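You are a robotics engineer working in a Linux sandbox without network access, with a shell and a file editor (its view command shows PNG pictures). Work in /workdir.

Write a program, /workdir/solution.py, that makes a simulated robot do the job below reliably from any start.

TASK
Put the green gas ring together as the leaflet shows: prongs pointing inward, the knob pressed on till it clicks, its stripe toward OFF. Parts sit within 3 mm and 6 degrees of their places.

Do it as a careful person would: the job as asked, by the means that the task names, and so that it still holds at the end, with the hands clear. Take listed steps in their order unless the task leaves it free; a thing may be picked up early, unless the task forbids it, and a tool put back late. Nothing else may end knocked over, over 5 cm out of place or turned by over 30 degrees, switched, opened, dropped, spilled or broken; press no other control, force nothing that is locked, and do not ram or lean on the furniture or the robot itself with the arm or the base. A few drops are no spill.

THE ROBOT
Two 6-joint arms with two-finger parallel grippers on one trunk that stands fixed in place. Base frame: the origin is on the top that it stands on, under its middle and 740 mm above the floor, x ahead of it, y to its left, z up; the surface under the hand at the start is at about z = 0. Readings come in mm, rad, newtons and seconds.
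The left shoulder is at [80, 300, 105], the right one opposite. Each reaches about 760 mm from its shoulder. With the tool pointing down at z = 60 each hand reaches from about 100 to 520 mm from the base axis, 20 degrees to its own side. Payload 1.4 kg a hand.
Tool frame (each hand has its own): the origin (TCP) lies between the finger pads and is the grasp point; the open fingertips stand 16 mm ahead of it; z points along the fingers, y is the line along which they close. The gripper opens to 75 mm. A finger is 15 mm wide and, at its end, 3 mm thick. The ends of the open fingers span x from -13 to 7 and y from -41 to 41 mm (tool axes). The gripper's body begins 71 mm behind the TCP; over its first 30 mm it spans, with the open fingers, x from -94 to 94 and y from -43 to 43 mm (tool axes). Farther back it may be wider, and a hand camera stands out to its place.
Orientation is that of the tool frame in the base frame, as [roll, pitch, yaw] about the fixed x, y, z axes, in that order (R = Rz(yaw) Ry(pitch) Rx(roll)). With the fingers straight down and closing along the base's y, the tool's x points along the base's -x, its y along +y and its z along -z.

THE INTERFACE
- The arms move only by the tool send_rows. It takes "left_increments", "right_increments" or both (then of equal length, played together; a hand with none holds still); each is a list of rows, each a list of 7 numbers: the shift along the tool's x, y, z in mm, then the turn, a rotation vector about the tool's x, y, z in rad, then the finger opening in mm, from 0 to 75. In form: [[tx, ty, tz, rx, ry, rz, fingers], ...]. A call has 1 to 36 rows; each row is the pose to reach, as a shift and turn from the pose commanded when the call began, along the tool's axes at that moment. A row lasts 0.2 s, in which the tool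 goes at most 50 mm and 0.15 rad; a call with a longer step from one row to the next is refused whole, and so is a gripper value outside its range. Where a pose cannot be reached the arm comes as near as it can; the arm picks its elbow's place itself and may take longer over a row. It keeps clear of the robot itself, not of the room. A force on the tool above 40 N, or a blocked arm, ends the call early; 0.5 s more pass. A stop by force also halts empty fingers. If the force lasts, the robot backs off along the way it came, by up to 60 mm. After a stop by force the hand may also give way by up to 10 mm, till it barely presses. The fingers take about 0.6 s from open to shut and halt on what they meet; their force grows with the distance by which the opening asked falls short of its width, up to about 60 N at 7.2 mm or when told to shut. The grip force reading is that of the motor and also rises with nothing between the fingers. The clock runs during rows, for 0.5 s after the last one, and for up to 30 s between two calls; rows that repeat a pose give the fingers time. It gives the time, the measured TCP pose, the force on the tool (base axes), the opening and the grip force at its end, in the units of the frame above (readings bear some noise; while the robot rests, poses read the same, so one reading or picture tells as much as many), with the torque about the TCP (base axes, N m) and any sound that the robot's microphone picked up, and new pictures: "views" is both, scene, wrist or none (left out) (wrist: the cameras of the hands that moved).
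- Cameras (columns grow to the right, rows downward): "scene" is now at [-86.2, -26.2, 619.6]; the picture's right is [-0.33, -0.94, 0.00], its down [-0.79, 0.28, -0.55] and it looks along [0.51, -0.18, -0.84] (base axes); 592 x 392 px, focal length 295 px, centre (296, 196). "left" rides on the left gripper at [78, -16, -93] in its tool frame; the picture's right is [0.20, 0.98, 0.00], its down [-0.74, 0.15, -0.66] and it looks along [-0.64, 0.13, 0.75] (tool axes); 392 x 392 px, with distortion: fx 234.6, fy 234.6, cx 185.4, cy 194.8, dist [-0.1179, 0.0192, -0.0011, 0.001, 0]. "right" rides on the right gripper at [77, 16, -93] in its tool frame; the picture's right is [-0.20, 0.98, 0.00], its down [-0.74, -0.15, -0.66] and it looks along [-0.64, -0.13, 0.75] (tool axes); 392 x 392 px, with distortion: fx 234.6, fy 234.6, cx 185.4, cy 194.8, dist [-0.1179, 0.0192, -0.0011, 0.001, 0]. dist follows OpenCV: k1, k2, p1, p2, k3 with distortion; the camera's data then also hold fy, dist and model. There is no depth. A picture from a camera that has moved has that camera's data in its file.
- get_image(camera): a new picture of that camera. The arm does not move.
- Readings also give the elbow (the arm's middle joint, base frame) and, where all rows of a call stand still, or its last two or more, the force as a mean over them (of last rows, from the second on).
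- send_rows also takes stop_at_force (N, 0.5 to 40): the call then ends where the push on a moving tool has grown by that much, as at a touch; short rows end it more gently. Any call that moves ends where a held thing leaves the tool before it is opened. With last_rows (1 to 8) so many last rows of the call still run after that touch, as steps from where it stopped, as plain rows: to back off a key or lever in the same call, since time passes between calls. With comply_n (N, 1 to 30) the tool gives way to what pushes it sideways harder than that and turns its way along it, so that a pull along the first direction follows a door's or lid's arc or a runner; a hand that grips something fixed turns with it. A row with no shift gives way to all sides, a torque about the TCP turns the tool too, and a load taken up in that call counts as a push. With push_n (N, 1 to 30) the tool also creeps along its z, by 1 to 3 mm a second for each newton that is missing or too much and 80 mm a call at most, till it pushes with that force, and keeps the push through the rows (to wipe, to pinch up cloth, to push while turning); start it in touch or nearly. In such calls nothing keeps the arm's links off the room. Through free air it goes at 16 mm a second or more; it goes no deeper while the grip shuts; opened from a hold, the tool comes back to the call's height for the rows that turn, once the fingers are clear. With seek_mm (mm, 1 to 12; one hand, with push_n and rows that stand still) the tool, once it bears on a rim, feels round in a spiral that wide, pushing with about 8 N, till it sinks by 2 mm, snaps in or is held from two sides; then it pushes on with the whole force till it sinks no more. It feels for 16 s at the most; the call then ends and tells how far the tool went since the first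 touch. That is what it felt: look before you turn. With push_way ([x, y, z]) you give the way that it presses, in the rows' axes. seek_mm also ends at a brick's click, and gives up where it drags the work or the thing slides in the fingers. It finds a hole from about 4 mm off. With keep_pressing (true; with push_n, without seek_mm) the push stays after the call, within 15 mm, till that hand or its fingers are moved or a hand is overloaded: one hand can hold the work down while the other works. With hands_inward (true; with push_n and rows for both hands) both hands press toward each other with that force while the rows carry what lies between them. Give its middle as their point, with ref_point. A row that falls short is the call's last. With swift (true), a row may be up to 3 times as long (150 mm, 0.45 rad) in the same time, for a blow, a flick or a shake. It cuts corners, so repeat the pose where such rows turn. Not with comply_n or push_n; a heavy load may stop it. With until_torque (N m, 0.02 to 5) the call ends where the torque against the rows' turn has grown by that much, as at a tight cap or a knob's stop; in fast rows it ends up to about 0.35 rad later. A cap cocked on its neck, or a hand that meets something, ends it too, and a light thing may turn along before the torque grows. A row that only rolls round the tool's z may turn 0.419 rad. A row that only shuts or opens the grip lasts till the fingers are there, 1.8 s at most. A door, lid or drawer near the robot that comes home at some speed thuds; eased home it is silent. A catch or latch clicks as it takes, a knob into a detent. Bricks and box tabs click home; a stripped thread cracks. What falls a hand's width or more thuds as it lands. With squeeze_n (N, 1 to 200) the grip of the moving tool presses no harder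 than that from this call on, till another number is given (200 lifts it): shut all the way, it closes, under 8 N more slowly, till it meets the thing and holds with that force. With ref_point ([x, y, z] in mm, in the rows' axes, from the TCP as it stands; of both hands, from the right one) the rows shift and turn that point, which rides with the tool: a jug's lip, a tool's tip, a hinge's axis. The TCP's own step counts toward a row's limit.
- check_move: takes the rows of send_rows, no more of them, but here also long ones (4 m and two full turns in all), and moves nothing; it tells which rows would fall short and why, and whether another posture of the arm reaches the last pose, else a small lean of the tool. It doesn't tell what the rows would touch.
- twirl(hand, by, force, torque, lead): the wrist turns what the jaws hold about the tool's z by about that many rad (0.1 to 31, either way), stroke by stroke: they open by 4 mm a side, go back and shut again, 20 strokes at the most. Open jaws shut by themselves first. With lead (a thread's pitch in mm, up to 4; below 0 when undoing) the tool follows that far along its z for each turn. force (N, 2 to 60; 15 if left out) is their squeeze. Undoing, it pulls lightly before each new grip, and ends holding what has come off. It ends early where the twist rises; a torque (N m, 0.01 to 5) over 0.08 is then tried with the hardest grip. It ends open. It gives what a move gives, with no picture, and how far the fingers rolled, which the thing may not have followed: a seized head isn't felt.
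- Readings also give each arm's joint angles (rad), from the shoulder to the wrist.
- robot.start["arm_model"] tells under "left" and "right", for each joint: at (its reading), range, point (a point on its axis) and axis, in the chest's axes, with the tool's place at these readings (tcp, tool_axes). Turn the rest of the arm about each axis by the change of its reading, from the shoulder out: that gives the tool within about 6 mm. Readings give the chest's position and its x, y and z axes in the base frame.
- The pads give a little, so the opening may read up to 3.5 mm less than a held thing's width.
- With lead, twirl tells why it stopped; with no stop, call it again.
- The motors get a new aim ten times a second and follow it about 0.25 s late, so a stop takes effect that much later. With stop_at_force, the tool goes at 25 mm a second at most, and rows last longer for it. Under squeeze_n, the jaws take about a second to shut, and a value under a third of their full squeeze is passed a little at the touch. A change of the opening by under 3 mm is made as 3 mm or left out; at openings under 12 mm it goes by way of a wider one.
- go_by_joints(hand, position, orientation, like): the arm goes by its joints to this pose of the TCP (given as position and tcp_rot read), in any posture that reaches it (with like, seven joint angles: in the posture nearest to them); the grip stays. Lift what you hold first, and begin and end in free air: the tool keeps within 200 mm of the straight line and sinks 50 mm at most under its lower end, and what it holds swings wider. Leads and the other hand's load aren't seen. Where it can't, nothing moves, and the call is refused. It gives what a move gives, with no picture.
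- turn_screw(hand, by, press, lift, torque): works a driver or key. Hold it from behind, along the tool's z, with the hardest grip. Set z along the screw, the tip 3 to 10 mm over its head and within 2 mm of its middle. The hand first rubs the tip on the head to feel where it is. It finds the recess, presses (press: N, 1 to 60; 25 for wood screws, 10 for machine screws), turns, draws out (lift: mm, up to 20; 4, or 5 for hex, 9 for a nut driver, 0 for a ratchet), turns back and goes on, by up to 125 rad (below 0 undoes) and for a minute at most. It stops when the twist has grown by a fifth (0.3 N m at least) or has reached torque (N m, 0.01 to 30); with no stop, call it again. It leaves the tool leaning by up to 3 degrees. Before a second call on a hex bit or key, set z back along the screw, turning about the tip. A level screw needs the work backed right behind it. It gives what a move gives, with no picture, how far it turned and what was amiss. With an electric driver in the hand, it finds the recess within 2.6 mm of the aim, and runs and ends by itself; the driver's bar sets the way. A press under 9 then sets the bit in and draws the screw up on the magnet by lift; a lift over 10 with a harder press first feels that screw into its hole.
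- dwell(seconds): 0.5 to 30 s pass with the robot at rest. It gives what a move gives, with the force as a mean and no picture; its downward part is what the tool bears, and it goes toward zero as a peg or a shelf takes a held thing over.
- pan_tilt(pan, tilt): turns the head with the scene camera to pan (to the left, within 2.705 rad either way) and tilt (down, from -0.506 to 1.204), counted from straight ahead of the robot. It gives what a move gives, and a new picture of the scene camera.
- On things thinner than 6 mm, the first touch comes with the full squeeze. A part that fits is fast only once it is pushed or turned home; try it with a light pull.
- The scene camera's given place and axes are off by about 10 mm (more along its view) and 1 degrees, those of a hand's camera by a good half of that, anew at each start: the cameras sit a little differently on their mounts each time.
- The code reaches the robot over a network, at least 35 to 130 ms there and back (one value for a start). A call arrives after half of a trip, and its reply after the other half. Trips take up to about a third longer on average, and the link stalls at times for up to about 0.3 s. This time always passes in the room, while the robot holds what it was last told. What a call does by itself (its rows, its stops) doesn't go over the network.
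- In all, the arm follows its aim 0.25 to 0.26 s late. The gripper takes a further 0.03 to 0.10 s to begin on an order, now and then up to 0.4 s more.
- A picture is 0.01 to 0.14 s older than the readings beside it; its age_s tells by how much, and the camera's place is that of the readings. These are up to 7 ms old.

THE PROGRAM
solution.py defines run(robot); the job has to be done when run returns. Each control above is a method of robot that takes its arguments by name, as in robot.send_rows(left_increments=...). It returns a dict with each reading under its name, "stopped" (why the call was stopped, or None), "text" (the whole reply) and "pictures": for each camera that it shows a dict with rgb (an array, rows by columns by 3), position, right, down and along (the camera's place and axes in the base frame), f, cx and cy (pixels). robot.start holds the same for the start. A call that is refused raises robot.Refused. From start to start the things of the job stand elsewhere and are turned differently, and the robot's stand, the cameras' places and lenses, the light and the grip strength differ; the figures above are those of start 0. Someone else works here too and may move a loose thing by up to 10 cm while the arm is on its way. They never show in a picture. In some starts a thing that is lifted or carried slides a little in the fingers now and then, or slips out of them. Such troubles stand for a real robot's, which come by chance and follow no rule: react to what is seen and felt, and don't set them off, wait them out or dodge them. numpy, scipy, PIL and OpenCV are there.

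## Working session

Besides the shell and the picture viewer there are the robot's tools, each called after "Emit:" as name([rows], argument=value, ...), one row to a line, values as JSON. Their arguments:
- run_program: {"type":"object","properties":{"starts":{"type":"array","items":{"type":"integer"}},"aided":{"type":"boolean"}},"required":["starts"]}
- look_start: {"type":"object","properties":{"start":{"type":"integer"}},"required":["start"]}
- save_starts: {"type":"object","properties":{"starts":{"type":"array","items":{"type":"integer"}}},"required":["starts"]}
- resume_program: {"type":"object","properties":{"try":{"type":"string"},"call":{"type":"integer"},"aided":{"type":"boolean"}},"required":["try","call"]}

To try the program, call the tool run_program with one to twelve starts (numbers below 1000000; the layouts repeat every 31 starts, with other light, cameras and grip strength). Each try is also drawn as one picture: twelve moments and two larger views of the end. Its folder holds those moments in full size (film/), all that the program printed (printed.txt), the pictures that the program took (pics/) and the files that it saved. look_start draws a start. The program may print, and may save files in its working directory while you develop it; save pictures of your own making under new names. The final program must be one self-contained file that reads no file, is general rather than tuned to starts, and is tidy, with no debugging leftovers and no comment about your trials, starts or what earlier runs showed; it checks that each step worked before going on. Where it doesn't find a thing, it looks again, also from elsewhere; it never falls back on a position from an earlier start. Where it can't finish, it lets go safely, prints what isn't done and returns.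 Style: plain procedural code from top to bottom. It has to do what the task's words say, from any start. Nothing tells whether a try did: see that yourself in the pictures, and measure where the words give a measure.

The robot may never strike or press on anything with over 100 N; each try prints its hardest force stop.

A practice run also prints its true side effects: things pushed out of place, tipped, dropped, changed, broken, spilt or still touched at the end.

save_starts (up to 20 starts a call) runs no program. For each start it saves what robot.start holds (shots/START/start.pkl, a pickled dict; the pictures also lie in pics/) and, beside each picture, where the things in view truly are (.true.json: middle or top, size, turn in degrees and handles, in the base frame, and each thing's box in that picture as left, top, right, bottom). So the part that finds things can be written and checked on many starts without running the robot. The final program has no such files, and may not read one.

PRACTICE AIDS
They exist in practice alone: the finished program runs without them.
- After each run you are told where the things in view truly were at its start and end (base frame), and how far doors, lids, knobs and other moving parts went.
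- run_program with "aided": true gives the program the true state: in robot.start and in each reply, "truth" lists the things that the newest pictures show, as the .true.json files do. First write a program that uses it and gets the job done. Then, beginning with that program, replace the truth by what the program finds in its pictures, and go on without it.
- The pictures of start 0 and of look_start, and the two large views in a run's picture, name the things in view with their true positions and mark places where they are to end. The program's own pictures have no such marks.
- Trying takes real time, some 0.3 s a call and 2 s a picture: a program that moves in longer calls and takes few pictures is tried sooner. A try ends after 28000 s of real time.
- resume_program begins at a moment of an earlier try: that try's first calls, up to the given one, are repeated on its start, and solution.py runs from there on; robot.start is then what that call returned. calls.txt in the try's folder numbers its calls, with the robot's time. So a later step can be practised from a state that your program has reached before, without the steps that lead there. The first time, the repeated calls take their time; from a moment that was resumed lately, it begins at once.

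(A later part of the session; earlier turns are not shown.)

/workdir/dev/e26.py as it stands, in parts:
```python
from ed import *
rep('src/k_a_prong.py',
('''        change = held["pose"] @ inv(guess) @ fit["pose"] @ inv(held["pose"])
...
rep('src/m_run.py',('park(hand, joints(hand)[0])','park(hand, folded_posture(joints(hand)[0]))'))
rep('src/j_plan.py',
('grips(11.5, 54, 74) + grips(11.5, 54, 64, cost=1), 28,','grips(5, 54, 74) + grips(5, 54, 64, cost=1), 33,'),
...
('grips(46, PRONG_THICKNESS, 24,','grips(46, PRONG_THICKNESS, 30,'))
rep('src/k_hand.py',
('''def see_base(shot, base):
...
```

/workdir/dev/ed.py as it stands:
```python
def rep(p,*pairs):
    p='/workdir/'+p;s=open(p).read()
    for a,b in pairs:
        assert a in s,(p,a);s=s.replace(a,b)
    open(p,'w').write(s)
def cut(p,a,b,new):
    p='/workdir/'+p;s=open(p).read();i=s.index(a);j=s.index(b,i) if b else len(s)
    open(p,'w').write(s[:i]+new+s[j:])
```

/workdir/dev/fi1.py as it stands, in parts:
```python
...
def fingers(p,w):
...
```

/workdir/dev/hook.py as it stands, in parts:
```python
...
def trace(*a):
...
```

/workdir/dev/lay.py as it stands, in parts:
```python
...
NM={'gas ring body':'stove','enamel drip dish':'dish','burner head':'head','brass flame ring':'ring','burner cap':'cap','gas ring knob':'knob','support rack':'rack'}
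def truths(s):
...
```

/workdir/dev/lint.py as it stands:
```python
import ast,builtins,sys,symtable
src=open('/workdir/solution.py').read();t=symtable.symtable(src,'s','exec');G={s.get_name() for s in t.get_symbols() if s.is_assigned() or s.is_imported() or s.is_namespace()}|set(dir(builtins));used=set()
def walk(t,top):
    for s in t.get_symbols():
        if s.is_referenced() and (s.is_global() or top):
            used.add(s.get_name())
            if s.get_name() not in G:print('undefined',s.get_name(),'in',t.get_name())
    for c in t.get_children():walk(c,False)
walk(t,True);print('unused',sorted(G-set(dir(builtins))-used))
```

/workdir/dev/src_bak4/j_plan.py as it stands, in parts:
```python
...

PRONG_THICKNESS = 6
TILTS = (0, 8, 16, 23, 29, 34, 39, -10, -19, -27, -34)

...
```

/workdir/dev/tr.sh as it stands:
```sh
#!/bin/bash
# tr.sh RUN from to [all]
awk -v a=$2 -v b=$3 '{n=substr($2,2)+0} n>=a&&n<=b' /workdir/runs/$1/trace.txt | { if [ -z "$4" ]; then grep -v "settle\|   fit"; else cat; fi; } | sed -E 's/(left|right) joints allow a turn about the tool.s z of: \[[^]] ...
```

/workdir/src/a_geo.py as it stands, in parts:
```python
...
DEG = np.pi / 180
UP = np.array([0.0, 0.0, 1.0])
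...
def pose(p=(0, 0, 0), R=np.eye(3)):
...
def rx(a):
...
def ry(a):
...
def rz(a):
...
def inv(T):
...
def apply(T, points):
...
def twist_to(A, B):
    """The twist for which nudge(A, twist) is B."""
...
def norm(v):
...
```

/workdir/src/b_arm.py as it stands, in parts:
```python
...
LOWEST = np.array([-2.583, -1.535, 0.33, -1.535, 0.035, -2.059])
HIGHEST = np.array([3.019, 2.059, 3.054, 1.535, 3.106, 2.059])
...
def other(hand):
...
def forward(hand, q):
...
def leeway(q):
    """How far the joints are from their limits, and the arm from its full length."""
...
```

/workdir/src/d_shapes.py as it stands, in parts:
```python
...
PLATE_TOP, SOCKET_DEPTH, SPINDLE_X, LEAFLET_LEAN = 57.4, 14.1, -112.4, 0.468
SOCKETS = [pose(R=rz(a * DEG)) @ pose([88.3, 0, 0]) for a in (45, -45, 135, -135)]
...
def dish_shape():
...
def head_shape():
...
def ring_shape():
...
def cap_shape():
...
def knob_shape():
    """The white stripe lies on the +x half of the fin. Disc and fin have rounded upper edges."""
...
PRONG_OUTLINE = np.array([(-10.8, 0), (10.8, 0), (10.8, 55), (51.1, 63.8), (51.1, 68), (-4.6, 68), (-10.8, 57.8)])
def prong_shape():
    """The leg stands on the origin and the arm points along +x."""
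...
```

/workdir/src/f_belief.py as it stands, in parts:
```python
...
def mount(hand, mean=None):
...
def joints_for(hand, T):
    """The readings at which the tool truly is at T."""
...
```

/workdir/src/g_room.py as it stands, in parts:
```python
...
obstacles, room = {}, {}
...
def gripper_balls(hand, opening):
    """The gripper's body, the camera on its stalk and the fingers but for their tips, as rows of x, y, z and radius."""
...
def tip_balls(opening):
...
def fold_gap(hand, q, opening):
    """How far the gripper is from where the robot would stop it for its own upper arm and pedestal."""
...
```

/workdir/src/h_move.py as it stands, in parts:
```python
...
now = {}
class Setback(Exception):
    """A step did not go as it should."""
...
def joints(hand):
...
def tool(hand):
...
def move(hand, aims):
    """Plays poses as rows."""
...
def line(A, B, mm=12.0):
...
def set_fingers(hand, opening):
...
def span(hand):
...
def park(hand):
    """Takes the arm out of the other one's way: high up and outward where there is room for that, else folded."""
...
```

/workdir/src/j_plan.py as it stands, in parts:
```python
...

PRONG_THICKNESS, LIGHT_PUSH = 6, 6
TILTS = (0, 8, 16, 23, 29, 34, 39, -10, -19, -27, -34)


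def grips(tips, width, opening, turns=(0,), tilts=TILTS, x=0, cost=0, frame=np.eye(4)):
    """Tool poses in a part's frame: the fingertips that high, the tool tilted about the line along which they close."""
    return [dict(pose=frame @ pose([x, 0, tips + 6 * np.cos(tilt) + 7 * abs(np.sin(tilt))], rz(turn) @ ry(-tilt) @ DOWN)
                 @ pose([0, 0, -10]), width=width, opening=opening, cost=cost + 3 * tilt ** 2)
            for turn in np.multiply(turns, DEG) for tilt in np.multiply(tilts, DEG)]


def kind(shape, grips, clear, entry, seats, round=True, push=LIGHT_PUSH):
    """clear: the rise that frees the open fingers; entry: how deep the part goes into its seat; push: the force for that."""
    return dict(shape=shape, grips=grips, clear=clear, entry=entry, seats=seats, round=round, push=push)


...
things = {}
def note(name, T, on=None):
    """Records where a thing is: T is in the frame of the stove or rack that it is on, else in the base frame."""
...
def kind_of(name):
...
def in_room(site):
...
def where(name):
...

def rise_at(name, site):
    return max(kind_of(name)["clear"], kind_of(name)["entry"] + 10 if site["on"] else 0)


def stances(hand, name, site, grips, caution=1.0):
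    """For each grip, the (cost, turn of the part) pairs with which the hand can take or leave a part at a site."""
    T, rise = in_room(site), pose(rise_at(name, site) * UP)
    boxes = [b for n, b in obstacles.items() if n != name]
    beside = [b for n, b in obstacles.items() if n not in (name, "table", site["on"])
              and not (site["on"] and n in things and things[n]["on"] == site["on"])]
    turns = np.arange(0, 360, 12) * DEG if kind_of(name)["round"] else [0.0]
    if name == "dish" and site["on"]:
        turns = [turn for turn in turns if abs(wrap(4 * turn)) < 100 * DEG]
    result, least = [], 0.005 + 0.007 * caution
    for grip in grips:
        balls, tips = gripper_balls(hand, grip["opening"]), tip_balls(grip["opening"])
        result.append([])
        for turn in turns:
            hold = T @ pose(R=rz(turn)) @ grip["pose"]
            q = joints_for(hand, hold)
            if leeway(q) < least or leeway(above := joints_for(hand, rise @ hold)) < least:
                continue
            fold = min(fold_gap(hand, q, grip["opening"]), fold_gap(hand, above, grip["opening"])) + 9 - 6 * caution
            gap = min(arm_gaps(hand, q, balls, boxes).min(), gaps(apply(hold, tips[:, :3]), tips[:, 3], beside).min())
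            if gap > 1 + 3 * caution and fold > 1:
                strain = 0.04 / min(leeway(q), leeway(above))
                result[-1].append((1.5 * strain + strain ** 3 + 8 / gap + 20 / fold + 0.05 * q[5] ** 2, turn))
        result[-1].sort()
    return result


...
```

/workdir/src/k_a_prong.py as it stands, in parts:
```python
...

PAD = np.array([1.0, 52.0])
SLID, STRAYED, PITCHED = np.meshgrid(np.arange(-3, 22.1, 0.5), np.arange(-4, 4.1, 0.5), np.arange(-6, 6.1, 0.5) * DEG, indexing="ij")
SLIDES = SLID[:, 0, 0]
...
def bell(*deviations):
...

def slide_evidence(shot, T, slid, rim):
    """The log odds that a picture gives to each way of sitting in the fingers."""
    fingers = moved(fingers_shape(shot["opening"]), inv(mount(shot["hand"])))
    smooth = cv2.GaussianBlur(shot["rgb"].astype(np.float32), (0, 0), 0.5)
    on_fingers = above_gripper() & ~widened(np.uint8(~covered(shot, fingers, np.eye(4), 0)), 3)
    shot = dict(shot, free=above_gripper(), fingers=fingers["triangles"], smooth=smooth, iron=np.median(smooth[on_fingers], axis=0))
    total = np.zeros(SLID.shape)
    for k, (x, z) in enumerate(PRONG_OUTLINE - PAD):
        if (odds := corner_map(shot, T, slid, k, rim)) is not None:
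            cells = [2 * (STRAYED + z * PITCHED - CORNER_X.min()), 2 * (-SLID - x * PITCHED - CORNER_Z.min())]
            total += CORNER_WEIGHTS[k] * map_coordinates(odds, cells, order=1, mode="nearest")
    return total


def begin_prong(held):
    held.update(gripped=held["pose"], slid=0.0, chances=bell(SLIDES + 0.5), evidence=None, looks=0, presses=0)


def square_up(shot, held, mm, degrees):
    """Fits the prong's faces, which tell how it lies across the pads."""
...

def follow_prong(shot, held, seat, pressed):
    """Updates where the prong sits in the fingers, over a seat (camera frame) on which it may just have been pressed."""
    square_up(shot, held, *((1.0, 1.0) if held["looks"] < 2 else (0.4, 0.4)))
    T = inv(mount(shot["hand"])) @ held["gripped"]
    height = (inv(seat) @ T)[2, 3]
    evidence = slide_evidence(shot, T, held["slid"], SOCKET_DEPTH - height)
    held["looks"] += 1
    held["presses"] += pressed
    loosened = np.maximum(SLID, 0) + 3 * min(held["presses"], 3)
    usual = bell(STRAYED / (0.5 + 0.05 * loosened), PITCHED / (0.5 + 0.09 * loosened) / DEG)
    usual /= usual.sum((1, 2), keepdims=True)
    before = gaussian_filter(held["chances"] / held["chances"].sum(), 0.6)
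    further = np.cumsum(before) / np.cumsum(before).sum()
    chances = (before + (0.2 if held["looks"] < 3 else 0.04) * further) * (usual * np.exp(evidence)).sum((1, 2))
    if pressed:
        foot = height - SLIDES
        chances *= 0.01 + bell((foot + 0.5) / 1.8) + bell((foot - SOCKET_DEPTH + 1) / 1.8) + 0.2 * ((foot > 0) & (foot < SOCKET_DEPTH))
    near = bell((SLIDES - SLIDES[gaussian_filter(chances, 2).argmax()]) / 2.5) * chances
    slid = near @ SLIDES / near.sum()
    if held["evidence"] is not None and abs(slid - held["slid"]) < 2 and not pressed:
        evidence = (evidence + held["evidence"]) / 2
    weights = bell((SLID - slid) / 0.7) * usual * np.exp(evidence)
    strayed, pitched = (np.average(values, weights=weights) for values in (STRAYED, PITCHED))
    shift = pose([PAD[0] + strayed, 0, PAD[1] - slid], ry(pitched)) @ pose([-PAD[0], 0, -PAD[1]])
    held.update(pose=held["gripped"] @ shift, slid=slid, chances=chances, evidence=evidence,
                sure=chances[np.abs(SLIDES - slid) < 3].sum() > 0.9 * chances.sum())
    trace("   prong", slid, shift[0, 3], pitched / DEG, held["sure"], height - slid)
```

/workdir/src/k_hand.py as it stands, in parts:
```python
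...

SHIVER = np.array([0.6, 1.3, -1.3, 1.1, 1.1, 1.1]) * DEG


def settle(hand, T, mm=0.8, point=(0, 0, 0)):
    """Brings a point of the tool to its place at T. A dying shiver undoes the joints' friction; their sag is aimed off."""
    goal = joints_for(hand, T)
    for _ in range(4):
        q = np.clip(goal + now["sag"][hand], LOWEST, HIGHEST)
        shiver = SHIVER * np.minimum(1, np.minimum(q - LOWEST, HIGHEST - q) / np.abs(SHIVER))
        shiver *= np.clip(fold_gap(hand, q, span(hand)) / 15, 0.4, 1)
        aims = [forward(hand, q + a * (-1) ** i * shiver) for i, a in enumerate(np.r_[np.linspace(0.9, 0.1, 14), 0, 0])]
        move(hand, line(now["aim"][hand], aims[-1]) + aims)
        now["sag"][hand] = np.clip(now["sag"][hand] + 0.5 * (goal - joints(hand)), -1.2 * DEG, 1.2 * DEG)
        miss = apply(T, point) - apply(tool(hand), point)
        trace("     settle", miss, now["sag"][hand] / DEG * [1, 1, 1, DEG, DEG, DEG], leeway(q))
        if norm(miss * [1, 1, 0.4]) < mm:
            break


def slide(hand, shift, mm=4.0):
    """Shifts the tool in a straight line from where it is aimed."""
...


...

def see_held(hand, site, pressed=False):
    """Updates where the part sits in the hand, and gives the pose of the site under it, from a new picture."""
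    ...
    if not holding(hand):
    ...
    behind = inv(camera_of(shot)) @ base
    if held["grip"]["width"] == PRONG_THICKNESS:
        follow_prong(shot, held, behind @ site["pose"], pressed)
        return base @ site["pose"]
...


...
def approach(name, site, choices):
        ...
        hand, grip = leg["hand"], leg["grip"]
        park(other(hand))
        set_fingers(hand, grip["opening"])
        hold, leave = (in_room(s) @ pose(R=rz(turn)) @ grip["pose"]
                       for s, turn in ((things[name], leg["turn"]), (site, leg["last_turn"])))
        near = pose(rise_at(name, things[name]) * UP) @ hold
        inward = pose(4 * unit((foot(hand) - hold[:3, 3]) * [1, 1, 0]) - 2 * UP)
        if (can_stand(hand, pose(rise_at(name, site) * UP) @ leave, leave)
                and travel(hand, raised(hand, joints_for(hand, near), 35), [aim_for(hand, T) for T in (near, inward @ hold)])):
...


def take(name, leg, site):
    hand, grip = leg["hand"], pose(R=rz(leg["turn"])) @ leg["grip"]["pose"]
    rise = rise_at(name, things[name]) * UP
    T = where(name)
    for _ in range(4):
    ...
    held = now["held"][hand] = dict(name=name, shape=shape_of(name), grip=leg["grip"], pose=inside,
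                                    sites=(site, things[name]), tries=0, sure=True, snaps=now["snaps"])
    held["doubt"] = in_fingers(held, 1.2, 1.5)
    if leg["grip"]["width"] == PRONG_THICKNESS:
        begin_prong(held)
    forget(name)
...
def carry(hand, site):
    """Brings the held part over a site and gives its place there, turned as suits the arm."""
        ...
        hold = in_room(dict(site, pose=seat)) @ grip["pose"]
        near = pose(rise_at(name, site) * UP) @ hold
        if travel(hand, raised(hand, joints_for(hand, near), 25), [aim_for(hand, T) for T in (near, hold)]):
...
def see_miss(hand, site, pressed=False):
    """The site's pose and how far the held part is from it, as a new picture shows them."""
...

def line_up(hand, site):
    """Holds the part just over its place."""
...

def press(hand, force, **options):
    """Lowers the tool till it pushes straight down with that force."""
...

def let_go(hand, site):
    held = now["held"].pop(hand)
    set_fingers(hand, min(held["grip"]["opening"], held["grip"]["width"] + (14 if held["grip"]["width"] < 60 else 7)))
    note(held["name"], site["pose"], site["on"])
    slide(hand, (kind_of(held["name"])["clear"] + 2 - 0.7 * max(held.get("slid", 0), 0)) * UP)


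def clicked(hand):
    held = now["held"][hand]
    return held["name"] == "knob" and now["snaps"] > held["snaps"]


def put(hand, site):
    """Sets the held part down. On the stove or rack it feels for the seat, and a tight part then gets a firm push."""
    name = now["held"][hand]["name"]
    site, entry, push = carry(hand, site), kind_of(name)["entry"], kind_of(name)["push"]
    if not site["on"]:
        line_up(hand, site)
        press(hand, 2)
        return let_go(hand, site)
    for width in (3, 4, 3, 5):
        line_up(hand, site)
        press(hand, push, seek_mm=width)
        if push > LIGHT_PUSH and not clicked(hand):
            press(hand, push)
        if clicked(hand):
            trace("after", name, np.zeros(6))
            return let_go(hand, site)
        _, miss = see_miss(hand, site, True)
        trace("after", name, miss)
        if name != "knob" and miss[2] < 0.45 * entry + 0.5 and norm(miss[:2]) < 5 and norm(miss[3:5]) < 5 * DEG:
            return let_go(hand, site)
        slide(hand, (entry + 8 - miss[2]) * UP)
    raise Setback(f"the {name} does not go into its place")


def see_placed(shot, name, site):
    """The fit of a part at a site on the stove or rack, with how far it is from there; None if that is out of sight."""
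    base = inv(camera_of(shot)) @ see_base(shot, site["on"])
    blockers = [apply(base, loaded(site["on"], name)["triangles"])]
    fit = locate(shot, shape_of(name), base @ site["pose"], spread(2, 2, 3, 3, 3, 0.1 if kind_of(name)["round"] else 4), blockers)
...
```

```bash
cd /workdir/dev; rm -rf src_bak6; cp -r ../src src_bak6; cat > e28.py <<'E'
from ed import *
rep('src/j_plan.py',
('PRONG_THICKNESS, LIGHT_PUSH = 6, 6\n','PRONG_THICKNESS = 6\n'),
('''def grips(tips, width, opening, turns=(0,), tilts=TILTS, x=0, cost=0, frame=np.eye(4)):
    """Tool poses in a part's frame: the fingertips that high, the tool tilted about the line along which they close."""''',
'''def grips(tips, clear, width, opening, turns=(0,), tilts=TILTS, x=0, cost=0, frame=np.eye(4)):
    """Tool poses in a part's frame: the fingertips that high, the tool tilted about the line along which they close.

    clear is the rise that frees the open fingers.
    """'''),
('@ pose([0, 0, -10]), width=width, opening=opening,','@ pose([0, 0, -10]), clear=clear, width=width, opening=opening,'),
('''def rise_at(name, site):
    return max(kind_of(name)["clear"], kind_of(name)["entry"] + 10 if site["on"] else 0)''',
'''def rise_at(name, site, grip):
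    return max(grip["clear"], kind_of(name)["entry"] + 10 if site["on"] else 0) * UP'''),
('''    T, rise = in_room(site), pose(rise_at(name, site) * UP)
    boxes = [b for n, b in obstacles.items() if n != name]''','''    T, boxes = in_room(site), [b for n, b in obstacles.items() if n != name]'''),
('''        balls, tips = gripper_balls(hand, grip["opening"]), tip_balls(grip["opening"])''',
'''        balls, tips, rise = gripper_balls(hand, grip["opening"]), tip_balls(grip["opening"]), pose(rise_at(name, site, grip))'''),
)
cut('src/j_plan.py','def kind(shape','BASES = ','''def kind(shape, grips, entry, seats, round=True):
    """entry is how deep the part goes into its seat."""
    return dict(shape=shape, grips=grips, entry=entry, seats=seats, round=round)


KINDS = {
    "dish": kind(dish_shape(), grips(0, 24, 3, 26, (0, 180), frame=pose([0, 60.6, 6], rx(-14 * DEG))), 17, [pose([0, 0, 56.8])]),
    "head": kind(head_shape(), grips(5, 33, 54, 74) + grips(5, 33, 54, 64, cost=1), 12.5, [pose([0, 0, 61.5])]),
    "ring": kind(ring_shape(), grips(3, 22, 54, 74) + grips(3, 22, 54, 64, cost=1), 6, [pose([0, 0, 86.5])]),
    "cap": kind(cap_shape(), grips(3, 24, 57, 75) + grips(3, 24, 57, 66, cost=1), 6.7, [pose([0, 0, 93.7])]),
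    "prong": kind(prong_shape(), grips(30, 46, PRONG_THICKNESS, 30, (0, 180), x=1)
                  + grips(46, 30, PRONG_THICKNESS, 30, (0, 180), TILTS + (46, 53), x=1, cost=1.5)
                  + grips(50, 30, 62, 75, (90, -90), x=20.1, cost=13.5), 15,
                  [T @ pose([0, 0, 56.5], rz(np.pi)) for T in SOCKETS], False),
    "knob": kind(knob_shape(), grips(12.5, 30, 10.4, 32, (0, 180)) + grips(14.5, 30, 10.4, 32, (0, 180), (45, 49))
                 + grips(2, 30, 33.6, 52, range(0, 360, 20), TILTS + (44,), cost=2.5), 10,
                 [pose([SPINDLE_X, 0, 59.5])], False),
}
''')
rep('src/k_a_prong.py',
('PAD = np.array([1.0, 52.0])\n',''),
('def slide_evidence(shot, T, slid, rim):','def slide_evidence(shot, T, pad, slid, rim):'),
('enumerate(PRONG_OUTLINE - PAD)','enumerate(PRONG_OUTLINE - pad[[0, 2]])'),
('''def begin_prong(held):
    held.update(gripped=held["pose"], slid=0.0, chances=bell(SLIDES + 0.5), evidence=None, looks=0, presses=0)
''','''def begin_prong(held):
    """Takes the prong's present pose in the fingers as the one from which its slide is counted."""
    held.update(gripped=held["pose"], slid=0.0, chances=bell(SLIDES + 0.5), evidence=None, sure=True)
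'''))
cut('src/k_a_prong.py','def follow_prong',None,'''def follow_prong(shot, held, seat):
    """Updates where the prong sits in the fingers, over a seat (camera frame). What has been felt there outweighs pictures."""
    square_up(shot, held, *((1.0, 1.0) if held["looks"] < 2 else (0.4, 0.4)))
    T, pad = inv(mount(shot["hand"])) @ held["gripped"], apply(inv(held["gripped"]), 10 * UP)
    evidence = slide_evidence(shot, T, pad, held["slid"], SOCKET_DEPTH - (inv(seat) @ T)[2, 3])
    held["looks"] += 1
    loosened = np.maximum(SLID, 0) + held["loosened"]
    usual = bell(STRAYED / (0.5 + 0.05 * loosened), PITCHED / (0.5 + 0.09 * loosened) / DEG)
    usual /= usual.sum((1, 2), keepdims=True)
    before = gaussian_filter(held["chances"] / held["chances"].sum(), 0.6)
    further = np.cumsum(before) / np.cumsum(before).sum()
    before = bell(SLIDES) if held["felt"] else before + (0.2 if held["looks"] < 3 else 0.04) * further
    chances = before * (usual * np.exp(evidence)).sum((1, 2))
    near = bell((SLIDES - SLIDES[gaussian_filter(chances, 2).argmax()]) / 2.5) * chances
    slid = near @ SLIDES / near.sum()
    if held["evidence"] is not None and abs(slid - held["slid"]) < 2:
        evidence = (evidence + held["evidence"]) / 2
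    weights = bell((SLID - slid) / 0.7) * usual * np.exp(evidence)
    strayed, pitched = (np.average(values, weights=weights) for values in (STRAYED, PITCHED))
    shift = pose(pad + [strayed, 0, -slid], ry(pitched)) @ pose(-pad)
    held.update(pose=held["gripped"] @ shift, slid=slid, chances=chances, evidence=evidence,
                sure=chances[np.abs(SLIDES - slid) < 3].sum() > 0.9 * chances.sum())
    trace("   prong", slid, shift[0, 3], pitched / DEG, held["sure"])


''')
cut('src/k_hand.py','def settle','def slide','''def shiver(hand, poses, strengths):
    """Moves through poses with shivering joints, which undoes their friction; their sag is aimed off."""
    aims = []
    for i, (T, strength) in enumerate(zip(poses, strengths)):
        q = np.clip(joints_for(hand, T) + now["sag"][hand], LOWEST, HIGHEST)
        swing = SHIVER * np.minimum(1, np.minimum(q - LOWEST, HIGHEST - q) / np.abs(SHIVER))
        aims.append(forward(hand, q - (-1) ** i * strength * swing * np.clip(fold_gap(hand, q, span(hand)) / 15, 0.4, 1)))
    move(hand, line(now["aim"][hand], aims[0])[:-1] + aims)


def settle(hand, T, mm=0.8, point=(0, 0, 0)):
    """Brings a point of the tool to its place at T with a dying shiver, and learns the sag. False if it stays far off."""
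    sag, strengths = now["sag"][hand], np.r_[0, np.linspace(0.9, 0.1, 14), 0, 0]
    for _ in range(4):
        shiver(hand, [T] * len(strengths), strengths)
        now["sag"][hand] = np.clip(now["sag"][hand] + 0.5 * (joints_for(hand, T) - joints(hand)), -1.2 * DEG, 1.2 * DEG)
        miss = apply(T, point) - apply(tool(hand), point)
        trace("     settle", miss, now["sag"][hand] / DEG * [1, 1, 1, DEG, DEG, DEG], leeway(joints_for(hand, T)))
        if norm(miss * [1, 1, 0.4]) < mm:
            return True
    if norm(miss) > 4.5:
        now["sag"][hand] = sag
    return norm(miss) < 4.5


''')
rep('src/k_hand.py',
('''    if held["grip"]["width"] == PRONG_THICKNESS:
        follow_prong(shot, held, behind @ site["pose"], pressed)''','''    if edge_on(held):
        follow_prong(shot, held, behind @ site["pose"])'''),
('''def see_held(hand''','''def edge_on(held):
    return held["grip"]["width"] == PRONG_THICKNESS


def see_held(hand'''),
('''near = pose(rise_at(name, things[name]) * UP) @ hold''','''near = pose(rise_at(name, things[name], grip)) @ hold'''),
('pose(rise_at(name, site) * UP) @ leave','pose(rise_at(name, site, grip)) @ leave'),
('''    rise = rise_at(name, things[name]) * UP
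    T = where(name)''','''    T, rise = where(name), rise_at(name, things[name], leg["grip"])'''),
('''sites=(site, things[name]), tries=0, sure=True, snaps=now["snaps"])''','''sites=(site, things[name]), tries=0, snaps=now["snaps"],
                                    slid=0.0, sure=True, felt=False, looks=0, loosened=0.0)'''),
('''    if leg["grip"]["width"] == PRONG_THICKNESS:
        begin_prong''','''    if edge_on(held):
        begin_prong'''),
('''    park(other(hand))
    for _, turn in stances''','''    held["felt"] = False
    park(other(hand))
    for _, turn in stances'''),
('near = pose(rise_at(name, site) * UP) @ hold','near = pose(rise_at(name, site, grip)) @ hold'),
('SHIVER = np.array([0.6, 1.3, -1.3, 1.1, 1.1, 1.1]) * DEG\n','''SHIVER = np.array([0.6, 1.3, -1.3, 1.1, 1.1, 1.1]) * DEG
HOVER, KNOB_PUSH = 4.5, 30
ASIDE = [(0, 0), (0, 0), (2.2, 0), (-2.2, 0), (0, 2), (0, -2)]
'''),
)
cut('src/k_hand.py','def line_up','def press','''def hover(hand, seat, point, mm):
    """Settles the held part at a point in the seat's frame."""
    inside = now["held"][hand]["pose"]
    return settle(hand, seat @ pose(point) @ inv(inside), mm, inside[:3, 3])


def creep(hand, seat, start, end):
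    """Shivers the held part from one point in the seat's frame to another; gives how far from the seat the readings have it."""
    inside = now["held"][hand]["pose"]
    points = [start] * 3 + list(np.linspace(start, end, int(np.clip(abs(end[2] - start[2]) / 0.9, 2, 24)))) + [end] * 3
    shiver(hand, [seat @ pose(point) @ inv(inside) for point in points], [0.6] * (len(points) - 3) + [0.4, 0.2, 0])
    return twist_to(seat, tool(hand) @ inside)


def feel_length(hand, seat, height):
    """Lowers the prong's foot from that height onto the seat's rim, which tells for sure how far it has slid."""
    held = now["held"][hand]
    hover(hand, seat, [-7, 3.5, height], 2)
    press(hand, 2)
    slid = twist_to(seat, tool(hand) @ held["gripped"])[2] - KINDS["prong"]["entry"]
    trace("FELT", slid, held["slid"])
    slide(hand, (8 if slid > -6 else 24) * UP)
    if slid > -6:
        held.update(pose=held["gripped"] @ pose(-slid * UP), felt=True, loosened=held["loosened"] + max(slid, 0))
        begin_prong(held)


def line_up(hand, site):
    """Holds the part just over its place. Gives the place's pose, and whether the part has got there."""
    held = now["held"][hand]
    low = (kind_of(held["name"])["entry"] if site["on"] else 3) + HOVER
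    for look in range(8):
        seat, miss = see_miss(hand, site)
        trace("align", held["name"], miss)
        if held["slid"] > 5:
            feel_length(hand, seat, low + 5)
        elif abs(miss[2] - low) < 4 and norm(miss[:2]) < 1.2 + 0.3 * look and norm(miss[3:] * [1, 1, 0.5]) < (0.7 + 0.2 * look) * DEG:
            return seat, True
        elif miss[2] > low + 22 or norm(miss[:2]) > 5 or (look < 2 and miss[2] > low + 5 and not held["sure"]):
            hover(hand, seat, (low + 12) * UP, 3)
        elif not hover(hand, seat, low * UP, 1.2):
            break
    return seat, False


''')
cut('src/k_hand.py','def let_go','def see_placed','''def let_go(hand, site):
    held = now["held"].pop(hand)
    grip = held["grip"]
    set_fingers(hand, min(grip["opening"], grip["width"] + (14 if grip["width"] < 60 else 7)))
    note(held["name"], site["pose"], site["on"])
    slide(hand, (grip["clear"] + 2 - 0.7 * max((inv(held["pose"]) - grip["pose"])[2, 3], 0)) * UP)


def goes_home(hand, site, seat):
    """Shivers the part into its seat, and presses the knob till it clicks. False if it stays on the rim or does not click."""
    held = now["held"][hand]
    entry = kind_of(held["name"])["entry"]
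    miss = (entry + HOVER) * UP
    for depth in (entry - 8, -3):
        miss = creep(hand, seat, miss[:3], [*miss[:2], depth])
        trace("sink", held["name"], miss)
        if miss[2] > entry - 2:
            break
    if held["name"] == "knob" and miss[2] < 6.5:
        for options in ({"seek_mm": 3}, {}):
            press(hand, KNOB_PUSH, **options)
            if now["snaps"] > held["snaps"]:
                trace("after", "knob", np.zeros(6))
                return True
    if not edge_on(held):
        _, miss = see_miss(hand, site, True)
    trace("after", held["name"], miss)
    return held["name"] != "knob" and miss[2] < 0.45 * entry + 0.5 and norm(miss[:2]) < 6.5 and norm(miss[3:5]) < 7 * DEG


def put(hand, site):
    """Sets the held part down. On the stove or rack it is aimed a little aside after misses."""
    site, held = carry(hand, site), now["held"][hand]
    if not site["on"]:
        line_up(hand, site)
        press(hand, 2)
        return let_go(hand, site)
    for attempt, aside in enumerate(ASIDE):
        seat, there = line_up(hand, site)
        if there and goes_home(hand, site, seat @ pose([*aside, 0])):
            return let_go(hand, site)
        stuck = twist_to(seat, tool(hand) @ held["pose"])[:3]
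        free = creep(hand, seat, stuck, stuck + (kind_of(held["name"])["entry"] + HOVER) * UP)
        held.update(loosened=held["loosened"] + 1.5, evidence=None)
        if edge_on(held) and attempt in (0, 3):
            feel_length(hand, seat, free[2])
    raise Setback(f"the {held['name']} does not go into its place")


''')
E
python3 e28.py; python3 build.py hook.py t5.py; python3 lint.py; grep -n '"clear"\]\|"push"\|LIGHT_PUSH\|presses\|PAD\b' ../src/*.py
```

```text
2111 lines
unused []
../src/j_plan.py:96:    return max(grip["clear"], kind_of(name)["entry"] + 10 if site["on"] else 0) * UP
../src/k_hand.py:268:    slide(hand, (grip["clear"] + 2 - 0.7 * max((inv(held["pose"]) - grip["pose"])[2, 3], 0)) * UP)
../src/k_hand.py:272:    """Shivers the part into its seat, and presses the knob till it clicks. False if it stays on the rim or does not click."""
```

```bash
cd /workdir/dev; python3 - <<'E'
from ed import *
rep('src/k_hand.py',('''        if held["slid"] > 5:''','''        if held["slid"] > 5 and site["on"]:'''))
E
cd ..; W=200 dev/tr.sh 026_start32 186 204 all | grep -v "settle\|true"; W=230 dev/tr.sh 026_start48 169 173 | grep -v "true"
```

```text
1148 #186    fit 6368 0.73 0.73 323 [-0.46  0.53  0.36  0.2   0.17  0.19]
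1148 #186    fit 351 0.50 0.50 54 [-0.   -0.1   0.   -0.06 -0.   -0.03]
1148 #186    prong -1.80 -0.14 0.16 False 18.65
1148 #186 align prong 0 [-0.55 -0.66 18.65 -0.19  0.07  0.16]
1165 #187    fit 6368 0.74 0.73 331 [-0.69  0.67  0.17  0.2   0.16  0.14]
1165 #187    fit 351 0.47 0.47 54 [ 0.    0.05  0.    0.01  0.   -0.02]
1165 #187    prong -1.88 -0.14 0.15 True 18.86
1165 #187 align prong 0 [ 0.08 -0.04 18.86 -0.01 -0.05 -0.18]
1184 #187 press  went: [0.0, 0.7, 0.0] [-4.0, -7.4, 9.3]
1188 #187 press [2.6, -0.4, 13.1]
1189 #188    fit 6368 0.76 0.76 319 [-1.1   1.57 -0.21  0.22  0.25  0.24]
1189 #188    fit 351 0.49 0.49 53 [-0.    0.1   0.    0.19  0.    0.11]
1189 #188    prong -1.80 0.03 0.09 True 1.89
1189 #188 after prong 0 [-1.13  0.25  1.89  1.77  0.69 -0.22]
1193 #189    fit 6719 0.65 0.64 498 [-1.41  0.87 -0.26 -0.11  0.48  0.18]
1193 #189    fit 351 0.63 0.63 163 [ 0.11  0.56 -0.47  0.35 -0.4  -0.14]
1193 #189 placed prong 0 0.63 163 [ 0.11  0.56 -0.47  0.35 -0.4  -0.14]
1199 #190    fit 2139 0.40 0.39 300 [ 2.78 -2.77  1.06 -0.88  0.22 -0.38]
1199 #190    fit 2139 0.28 0.27 273 [ 3.01 -9.11  0.77  0.2   0.04 -0.05]
1199 #190    fit 2139 0.26 0.25 280 [ 2.72 -9.04  1.02 -0.01  0.29 -0.09]
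1199 #190    fit 2139 0.41 0.40 300 [ 3.02 -1.86  0.61 -0.11 -0.06 -0.18]
1199 #190 SETBACK lost sight of the rack
1202 #190 FIND rack
1206 #191   spot rack rack 0.44
1212 #192   spot rack rack 0.50
1212 #192 FOUND rack [361. 273.] 15
1218 #193    fit 2139 0.42 0.40 292 [ 0.68  5.74  3.25 -2.    0.14  0.08]
1218 #193    fit 2139 0.30 0.30 254 [ 1.19  1.45  0.74  0.03 -0.14  0.62]
1218 #193    fit 2139 0.26 0.26 287 [ 2.06  1.47  0.66 -0.16 -0.06  0.56]
1218 #193    fit 2139 0.41 0.40 290 [ 1.64  8.76  0.47  0.   -0.07  0.56]
1218 #193 SETBACK lost sight of the rack
1221 #193 FIND rack
1225 #194   spot rack rack 0.41
1232 #195   spot rack rack 0.42
1240 #196   spot rack rack 0.50
1240 #196 FOUND rack [360. 276.] 15
1248 #197    fit 2139 0.42 0.40 288 [ 0.3   2.16  2.54 -2.17  0.03 -0.03]
1248 #197    fit 2139 0.28 0.28 258 [ 0.8  -1.99 -0.05  0.08 -0.07  0.55]
1248 #197    fit 2139 0.25 0.25 280 [ 1.49 -2.    0.13 -0.25  0.05  0.51]
1248 #197    fit 2139 0.41 0.40 287 [ 1.06  5.27  0.04 -0.01  0.01  0.49]
1248 #197 SETBACK lost sight of the rack
1251 #197 FIND rack
1254 #198   spot rack rack 0.45
1260 #199   spot rack rack 0.61
1260 #199 FOUND rack [360. 275.] 16
1267 #200    fit 2139 0.41 0.40 291 [ 1.41  3.28  2.   -1.33  0.27 -0.45]
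1267 #200    fit 2139 0.29 0.29 249 [ 2.04 -2.19  0.53  0.14 -0.16  0.03]
1267 #200    fit 2139 0.25 0.25 284 [ 1.88 -2.11  0.78  0.26 -0.04  0.02]
1267 #200    fit 2139 0.40 0.40 290 [ 2.01  5.22  0.53  0.03 -0.05 -0.11]
1267 #200 SETBACK lost sight of the rack
1270 #200 FIND rack
1272 #201   spot rack rack 0.49
1272 #201 FOUND rack [362. 273.] 16
1277 #202    fit 2139 0.41 0.39 291 [-0.79  3.89  2.97 -2.35  0.15 -0.42]
1277 #202    fit 2139 0.29 0.29 249 [ 0.04 -0.06  0.15 -0.01 -0.12  0.22]
1277 #202    fit 2139 0.25 0.25 285 [ 0.27 -0.13  0.33 -0.21 -0.03  0.16]
1277 #202    fit 2139 0.40 0.40 290 [ 0.17  7.33  0.08  0.01 -0.02  0.18]
1277 #202 SETBACK lost sight of the rack
1277 #202 real 1482 cpu 191
1178 #169    prong -1.50 0.02 -0.13 True 19.65
1178 #169 align prong 0 [-2.29  1.71 19.64  0.68  0.37 -0.25]
1182 #170    prong -1.52 0.01 -0.13 True 18.00
1182 #170 align prong 0 [ 0.21  0.11 18.    0.06 -0.21  0.03]
1195 #171    prong -1.53 0.00 -0.16 True 13.81
1195 #171 TRIAL prong right 8 stove W 0.90 4 2.5 0.00 1.00 [-0.44  0.21 13.7   0.2   0.09  0.12] [ 0.42  0.25 13.61  0.3   0.38 -0.08] [-0.02 -0.07 13.81  0.27  0.39 -0.06]
1197 #171 SETBACK no way to carry the prong 0
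1206 #172    prong -1.50 -0.00 -0.16 True 51.43
1206 #172 align prong 0 [ 3.75 -0.97 51.42  0.59 -0.32  0.72]
1211 #173    prong -1.51 0.01 -0.19 True 30.77
1211 #173 align prong 0 [-1.68  1.52 30.76  0.14  0.36 -0.14]
```

```bash
cd /workdir/dev; python3 sv.py 026_start32 190 193 130 2>&1 | tail -3; cd ..; python3 - <<'E'
import glob,re,collections
import numpy as np
H=collections.defaultdict(list)
for f in sorted(glob.glob('runs/02[2-6]*/trace.txt')):
    L=open(f).read().split('\n')
    for i,l in enumerate(L):
        w=l.split()
        if len(w)>5 and w[2]=='fit' and w[3] in ('1788','2139','2490','2841','3192') and w[4]!='None':
            n=L[i+1].split()
            if len(n)>3 and n[2]=='fit' and n[3]==w[3] and n[1]==w[1]:continue
            H[w[3]].append(float(w[5]))
            if 'SETBACK' in L[i+1]:print(f[5:16],w[1],w[3],w[5],end=' | ')
print()
for k,v in sorted(H.items()):print(k,len(v),np.percentile(v,[1,5,25,50,90]).round(2))
E
```

```text
024_start32 #40 2841 0.43 | 025_start57 #101 2841 0.45 | 025_start57 #166 1788 0.19 | 026_start32 #130 2490 0.43 | 026_start32 #190 2139 0.40 | 026_start32 #193 2139 0.40 | 026_start32 #197 2139 0.40 | 026_start32 #200 2139 0.40 | 026_start32 #202 2139 0.40 | 
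1788 17 [0.24 0.44 0.62 0.68 0.72]
2139 349 [0.4  0.6  0.62 0.67 0.72]
2490 105 [0.46 0.57 0.64 0.69 0.74]
2841 123 [0.45 0.47 0.62 0.69 0.74]
3192 92 [0.51 0.58 0.65 0.69 0.75]
```

View /workdir/v/a.png

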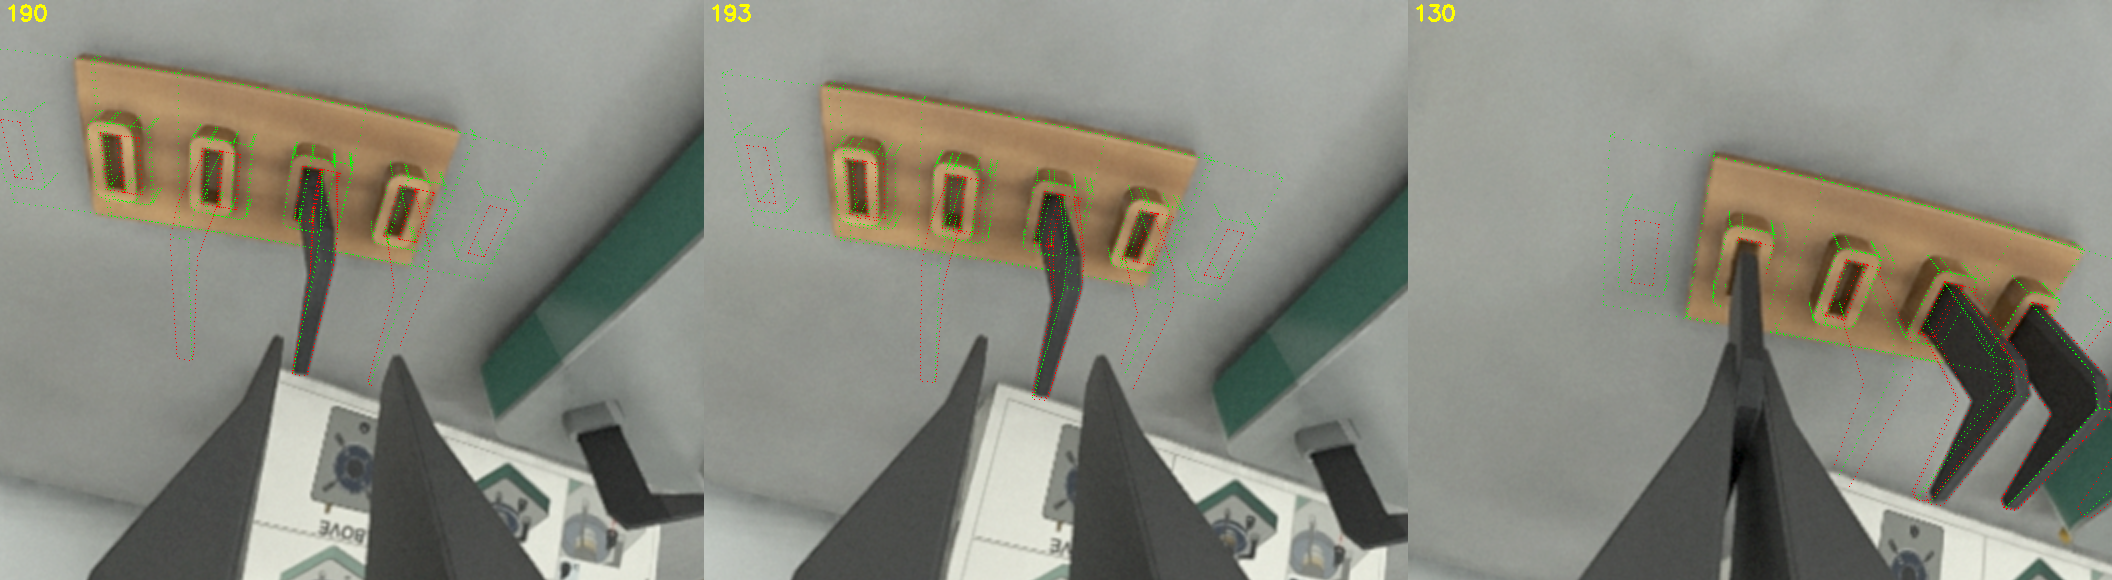

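```bash
cd /workdir/dev; cat > q7.py <<'E'
from lay import *
for s in range(34):
    tr=truths(s);P=[t for t in tr if 'prong' in t['name']];R=[t for t in tr if 'rack' in t['name'] and 'support' in t['name']]
    c=np.unique([t['centre'] for t in P],axis=0) if P else []
    sz={t['name'][-5:]:t.get('size') for t in tr if t['name'] in NM or 'prong' in t['name']}
    d=max([norm(a-b) for a in c for b in c]+[0])
    print(s,len(c),round(d/max(len(c)-1,1),1),R and R[0].get('size'),[sz.get(k) for k in (' body','prong',' dish',' knob')])
E
python3 q7.py
```

```text
0 4 40.1 [155.0, 68.0, 24.0] [[206.0, 270.0, 74.0], [62.0, 6.0, 68.0], [132.0, 132.0, 19.0], [34.0, 34.0, 27.0]]
1 4 40.1 [155.0, 68.0, 24.0] [[206.0, 270.0, 74.0], [62.0, 6.0, 68.0], [132.0, 132.0, 19.0], [34.0, 34.0, 27.0]]
2 4 40.0 [155.0, 68.0, 24.0] [[206.0, 270.0, 74.0], [62.0, 6.0, 68.0], [132.0, 132.0, 19.0], [34.0, 34.0, 27.0]]
3 4 40.0 [155.0, 68.0, 24.0] [[206.0, 270.0, 74.0], [62.0, 6.0, 68.0], [132.0, 132.0, 19.0], [34.0, 34.0, 27.0]]
4 4 39.9 [155.0, 68.0, 24.0] [[206.0, 270.0, 74.0], [62.0, 6.0, 68.0], [132.0, 132.0, 19.0], [34.0, 34.0, 27.0]]
5 4 40.1 [155.0, 68.0, 24.0] [[206.0, 270.0, 74.0], [62.0, 6.0, 68.0], [132.0, 132.0, 19.0], [34.0, 34.0, 27.0]]
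6 3 39.6 [155.0, 68.0, 24.0] [[206.0, 270.0, 74.0], [62.0, 6.0, 68.0], [132.0, 132.0, 19.0], [34.0, 34.0, 27.0]]
7 4 40.0 [155.0, 68.0, 24.0] [[206.0, 270.0, 74.0], [62.0, 6.0, 68.0], [132.0, 132.0, 19.0], [34.0, 34.0, 27.0]]
8 4 40.0 [155.0, 68.0, 24.0] [[206.0, 270.0, 74.0], [62.0, 6.0, 68.0], [132.0, 132.0, 19.0], [34.0, 34.0, 27.0]]
9 4 40.2 [155.0, 68.0, 24.0] [[206.0, 270.0, 74.0], [62.0, 6.0, 68.0], [132.0, 132.0, 19.0], [34.0, 34.0, 27.0]]
10 4 39.9 [155.0, 68.0, 24.0] [[206.0, 270.0, 74.0], [62.0, 6.0, 68.0], [132.0, 132.0, 19.0], [34.0, 34.0, 27.0]]
11 4 40.0 [155.0, 68.0, 24.0] [[206.0, 270.0, 74.0], [62.0, 6.0, 68.0], [132.0, 132.0, 19.0], [34.0, 34.0, 27.0]]
12 4 39.9 [155.0, 68.0, 24.0] [[206.0, 270.0, 74.0], [62.0, 6.0, 68.0], [132.0, 132.0, 19.0], [34.0, 34.0, 27.0]]
13 4 40.0 [155.0, 68.0, 24.0] [[206.0, 270.0, 74.0], [62.0, 6.0, 68.0], [132.0, 132.0, 19.0], [34.0, 34.0, 27.0]]
14 4 40.0 [155.0, 68.0, 24.0] [[206.0, 270.0, 74.0], [62.0, 6.0, 68.0], [132.0, 132.0, 19.0], [34.0, 34.0, 27.0]]
15 4 39.9 [155.0, 68.0, 24.0] [[206.0, 270.0, 74.0], [62.0, 6.0, 68.0], [132.0, 132.0, 19.0], [34.0, 34.0, 27.0]]
16 4 39.9 [] [[206.0, 270.0, 74.0], [62.0, 6.0, 68.0], [132.0, 132.0, 19.0], [34.0, 34.0, 27.0]]
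17 4 40.1 [155.0, 68.0, 24.0] [[206.0, 270.0, 74.0], [62.0, 6.0, 68.0], [132.0, 132.0, 19.0], [34.0, 34.0, 27.0]]
18 4 40.0 [155.0, 68.0, 24.0] [[206.0, 270.0, 74.0], [62.0, 6.0, 68.0], [132.0, 132.0, 19.0], [34.0, 34.0, 27.0]]
19 4 39.9 [155.0, 68.0, 24.0] [[206.0, 270.0, 74.0], [62.0, 6.0, 68.0], [132.0, 132.0, 19.0], [34.0, 34.0, 27.0]]
20 4 40.2 [] [[206.0, 270.0, 74.0], [62.0, 6.0, 68.0], [132.0, 132.0, 19.0], [34.0, 34.0, 27.0]]
21 4 40.0 [155.0, 68.0, 24.0] [[206.0, 270.0, 74.0], [62.0, 6.0, 68.0], [132.0, 132.0, 19.0], [34.0, 34.0, 27.0]]
22 4 40.1 [155.0, 68.0, 24.0] [[206.0, 270.0, 74.0], [62.0, 6.0, 68.0], [132.0, 132.0, 19.0], [34.0, 34.0, 27.0]]
23 4 40.2 [155.0, 68.0, 24.0] [[206.0, 270.0, 74.0], [62.0, 6.0, 68.0], [132.0, 132.0, 19.0], [34.0, 34.0, 27.0]]
24 4 40.0 [] [[206.0, 270.0, 74.0], [62.0, 6.0, 68.0], [132.0, 132.0, 19.0], [34.0, 34.0, 27.0]]
25 4 39.9 [155.0, 68.0, 24.0] [[206.0, 270.0, 74.0], [62.0, 6.0, 68.0], [132.0, 132.0, 19.0], [34.0, 34.0, 27.0]]
26 4 40.0 [] [[206.0, 270.0, 74.0], [62.0, 6.0, 68.0], [132.0, 132.0, 19.0], [34.0, 34.0, 27.0]]
27 4 40.1 [155.0, 68.0, 24.0] [[206.0, 270.0, 74.0], [62.0, 6.0, 68.0], [132.0, 132.0, 19.0], [34.0, 34.0, 27.0]]
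28 4 40.1 [] [[206.0, 270.0, 74.0], [62.0, 6.0, 68.0], [132.0, 132.0, 19.0], [34.0, 34.0, 27.0]]
29 4 40.0 [155.0, 68.0, 24.0] [[206.0, 270.0, 74.0], [62.0, 6.0, 68.0], [132.0, 132.0, 19.0], [34.0, 34.0, 27.0]]
30 4 40.3 [155.0, 68.0, 24.0] [[206.0, 270.0, 74.0], [62.0, 6.0, 68.0], [132.0, 132.0, 19.0], [34.0, 34.0, 27.0]]
31 4 40.1 [155.0, 68.0, 24.0] [[206.0, 270.0, 74.0], [62.0, 6.0, 68.0], [132.0, 132.0, 19.0], [34.0, 34.0, 27.0]]
32 4 40.1 [155.0, 68.0, 24.0] [[206.0, 270.0, 74.0], [62.0, 6.0, 68.0], [132.0, 132.0, 19.0], [34.0, 34.0, 27.0]]
33 4 40.0 [155.0, 68.0, 24.0] [[206.0, 270.0, 74.0], [62.0, 6.0, 68.0], [132.0, 132.0, 19.0], [34.0, 34.0, 27.0]]
```

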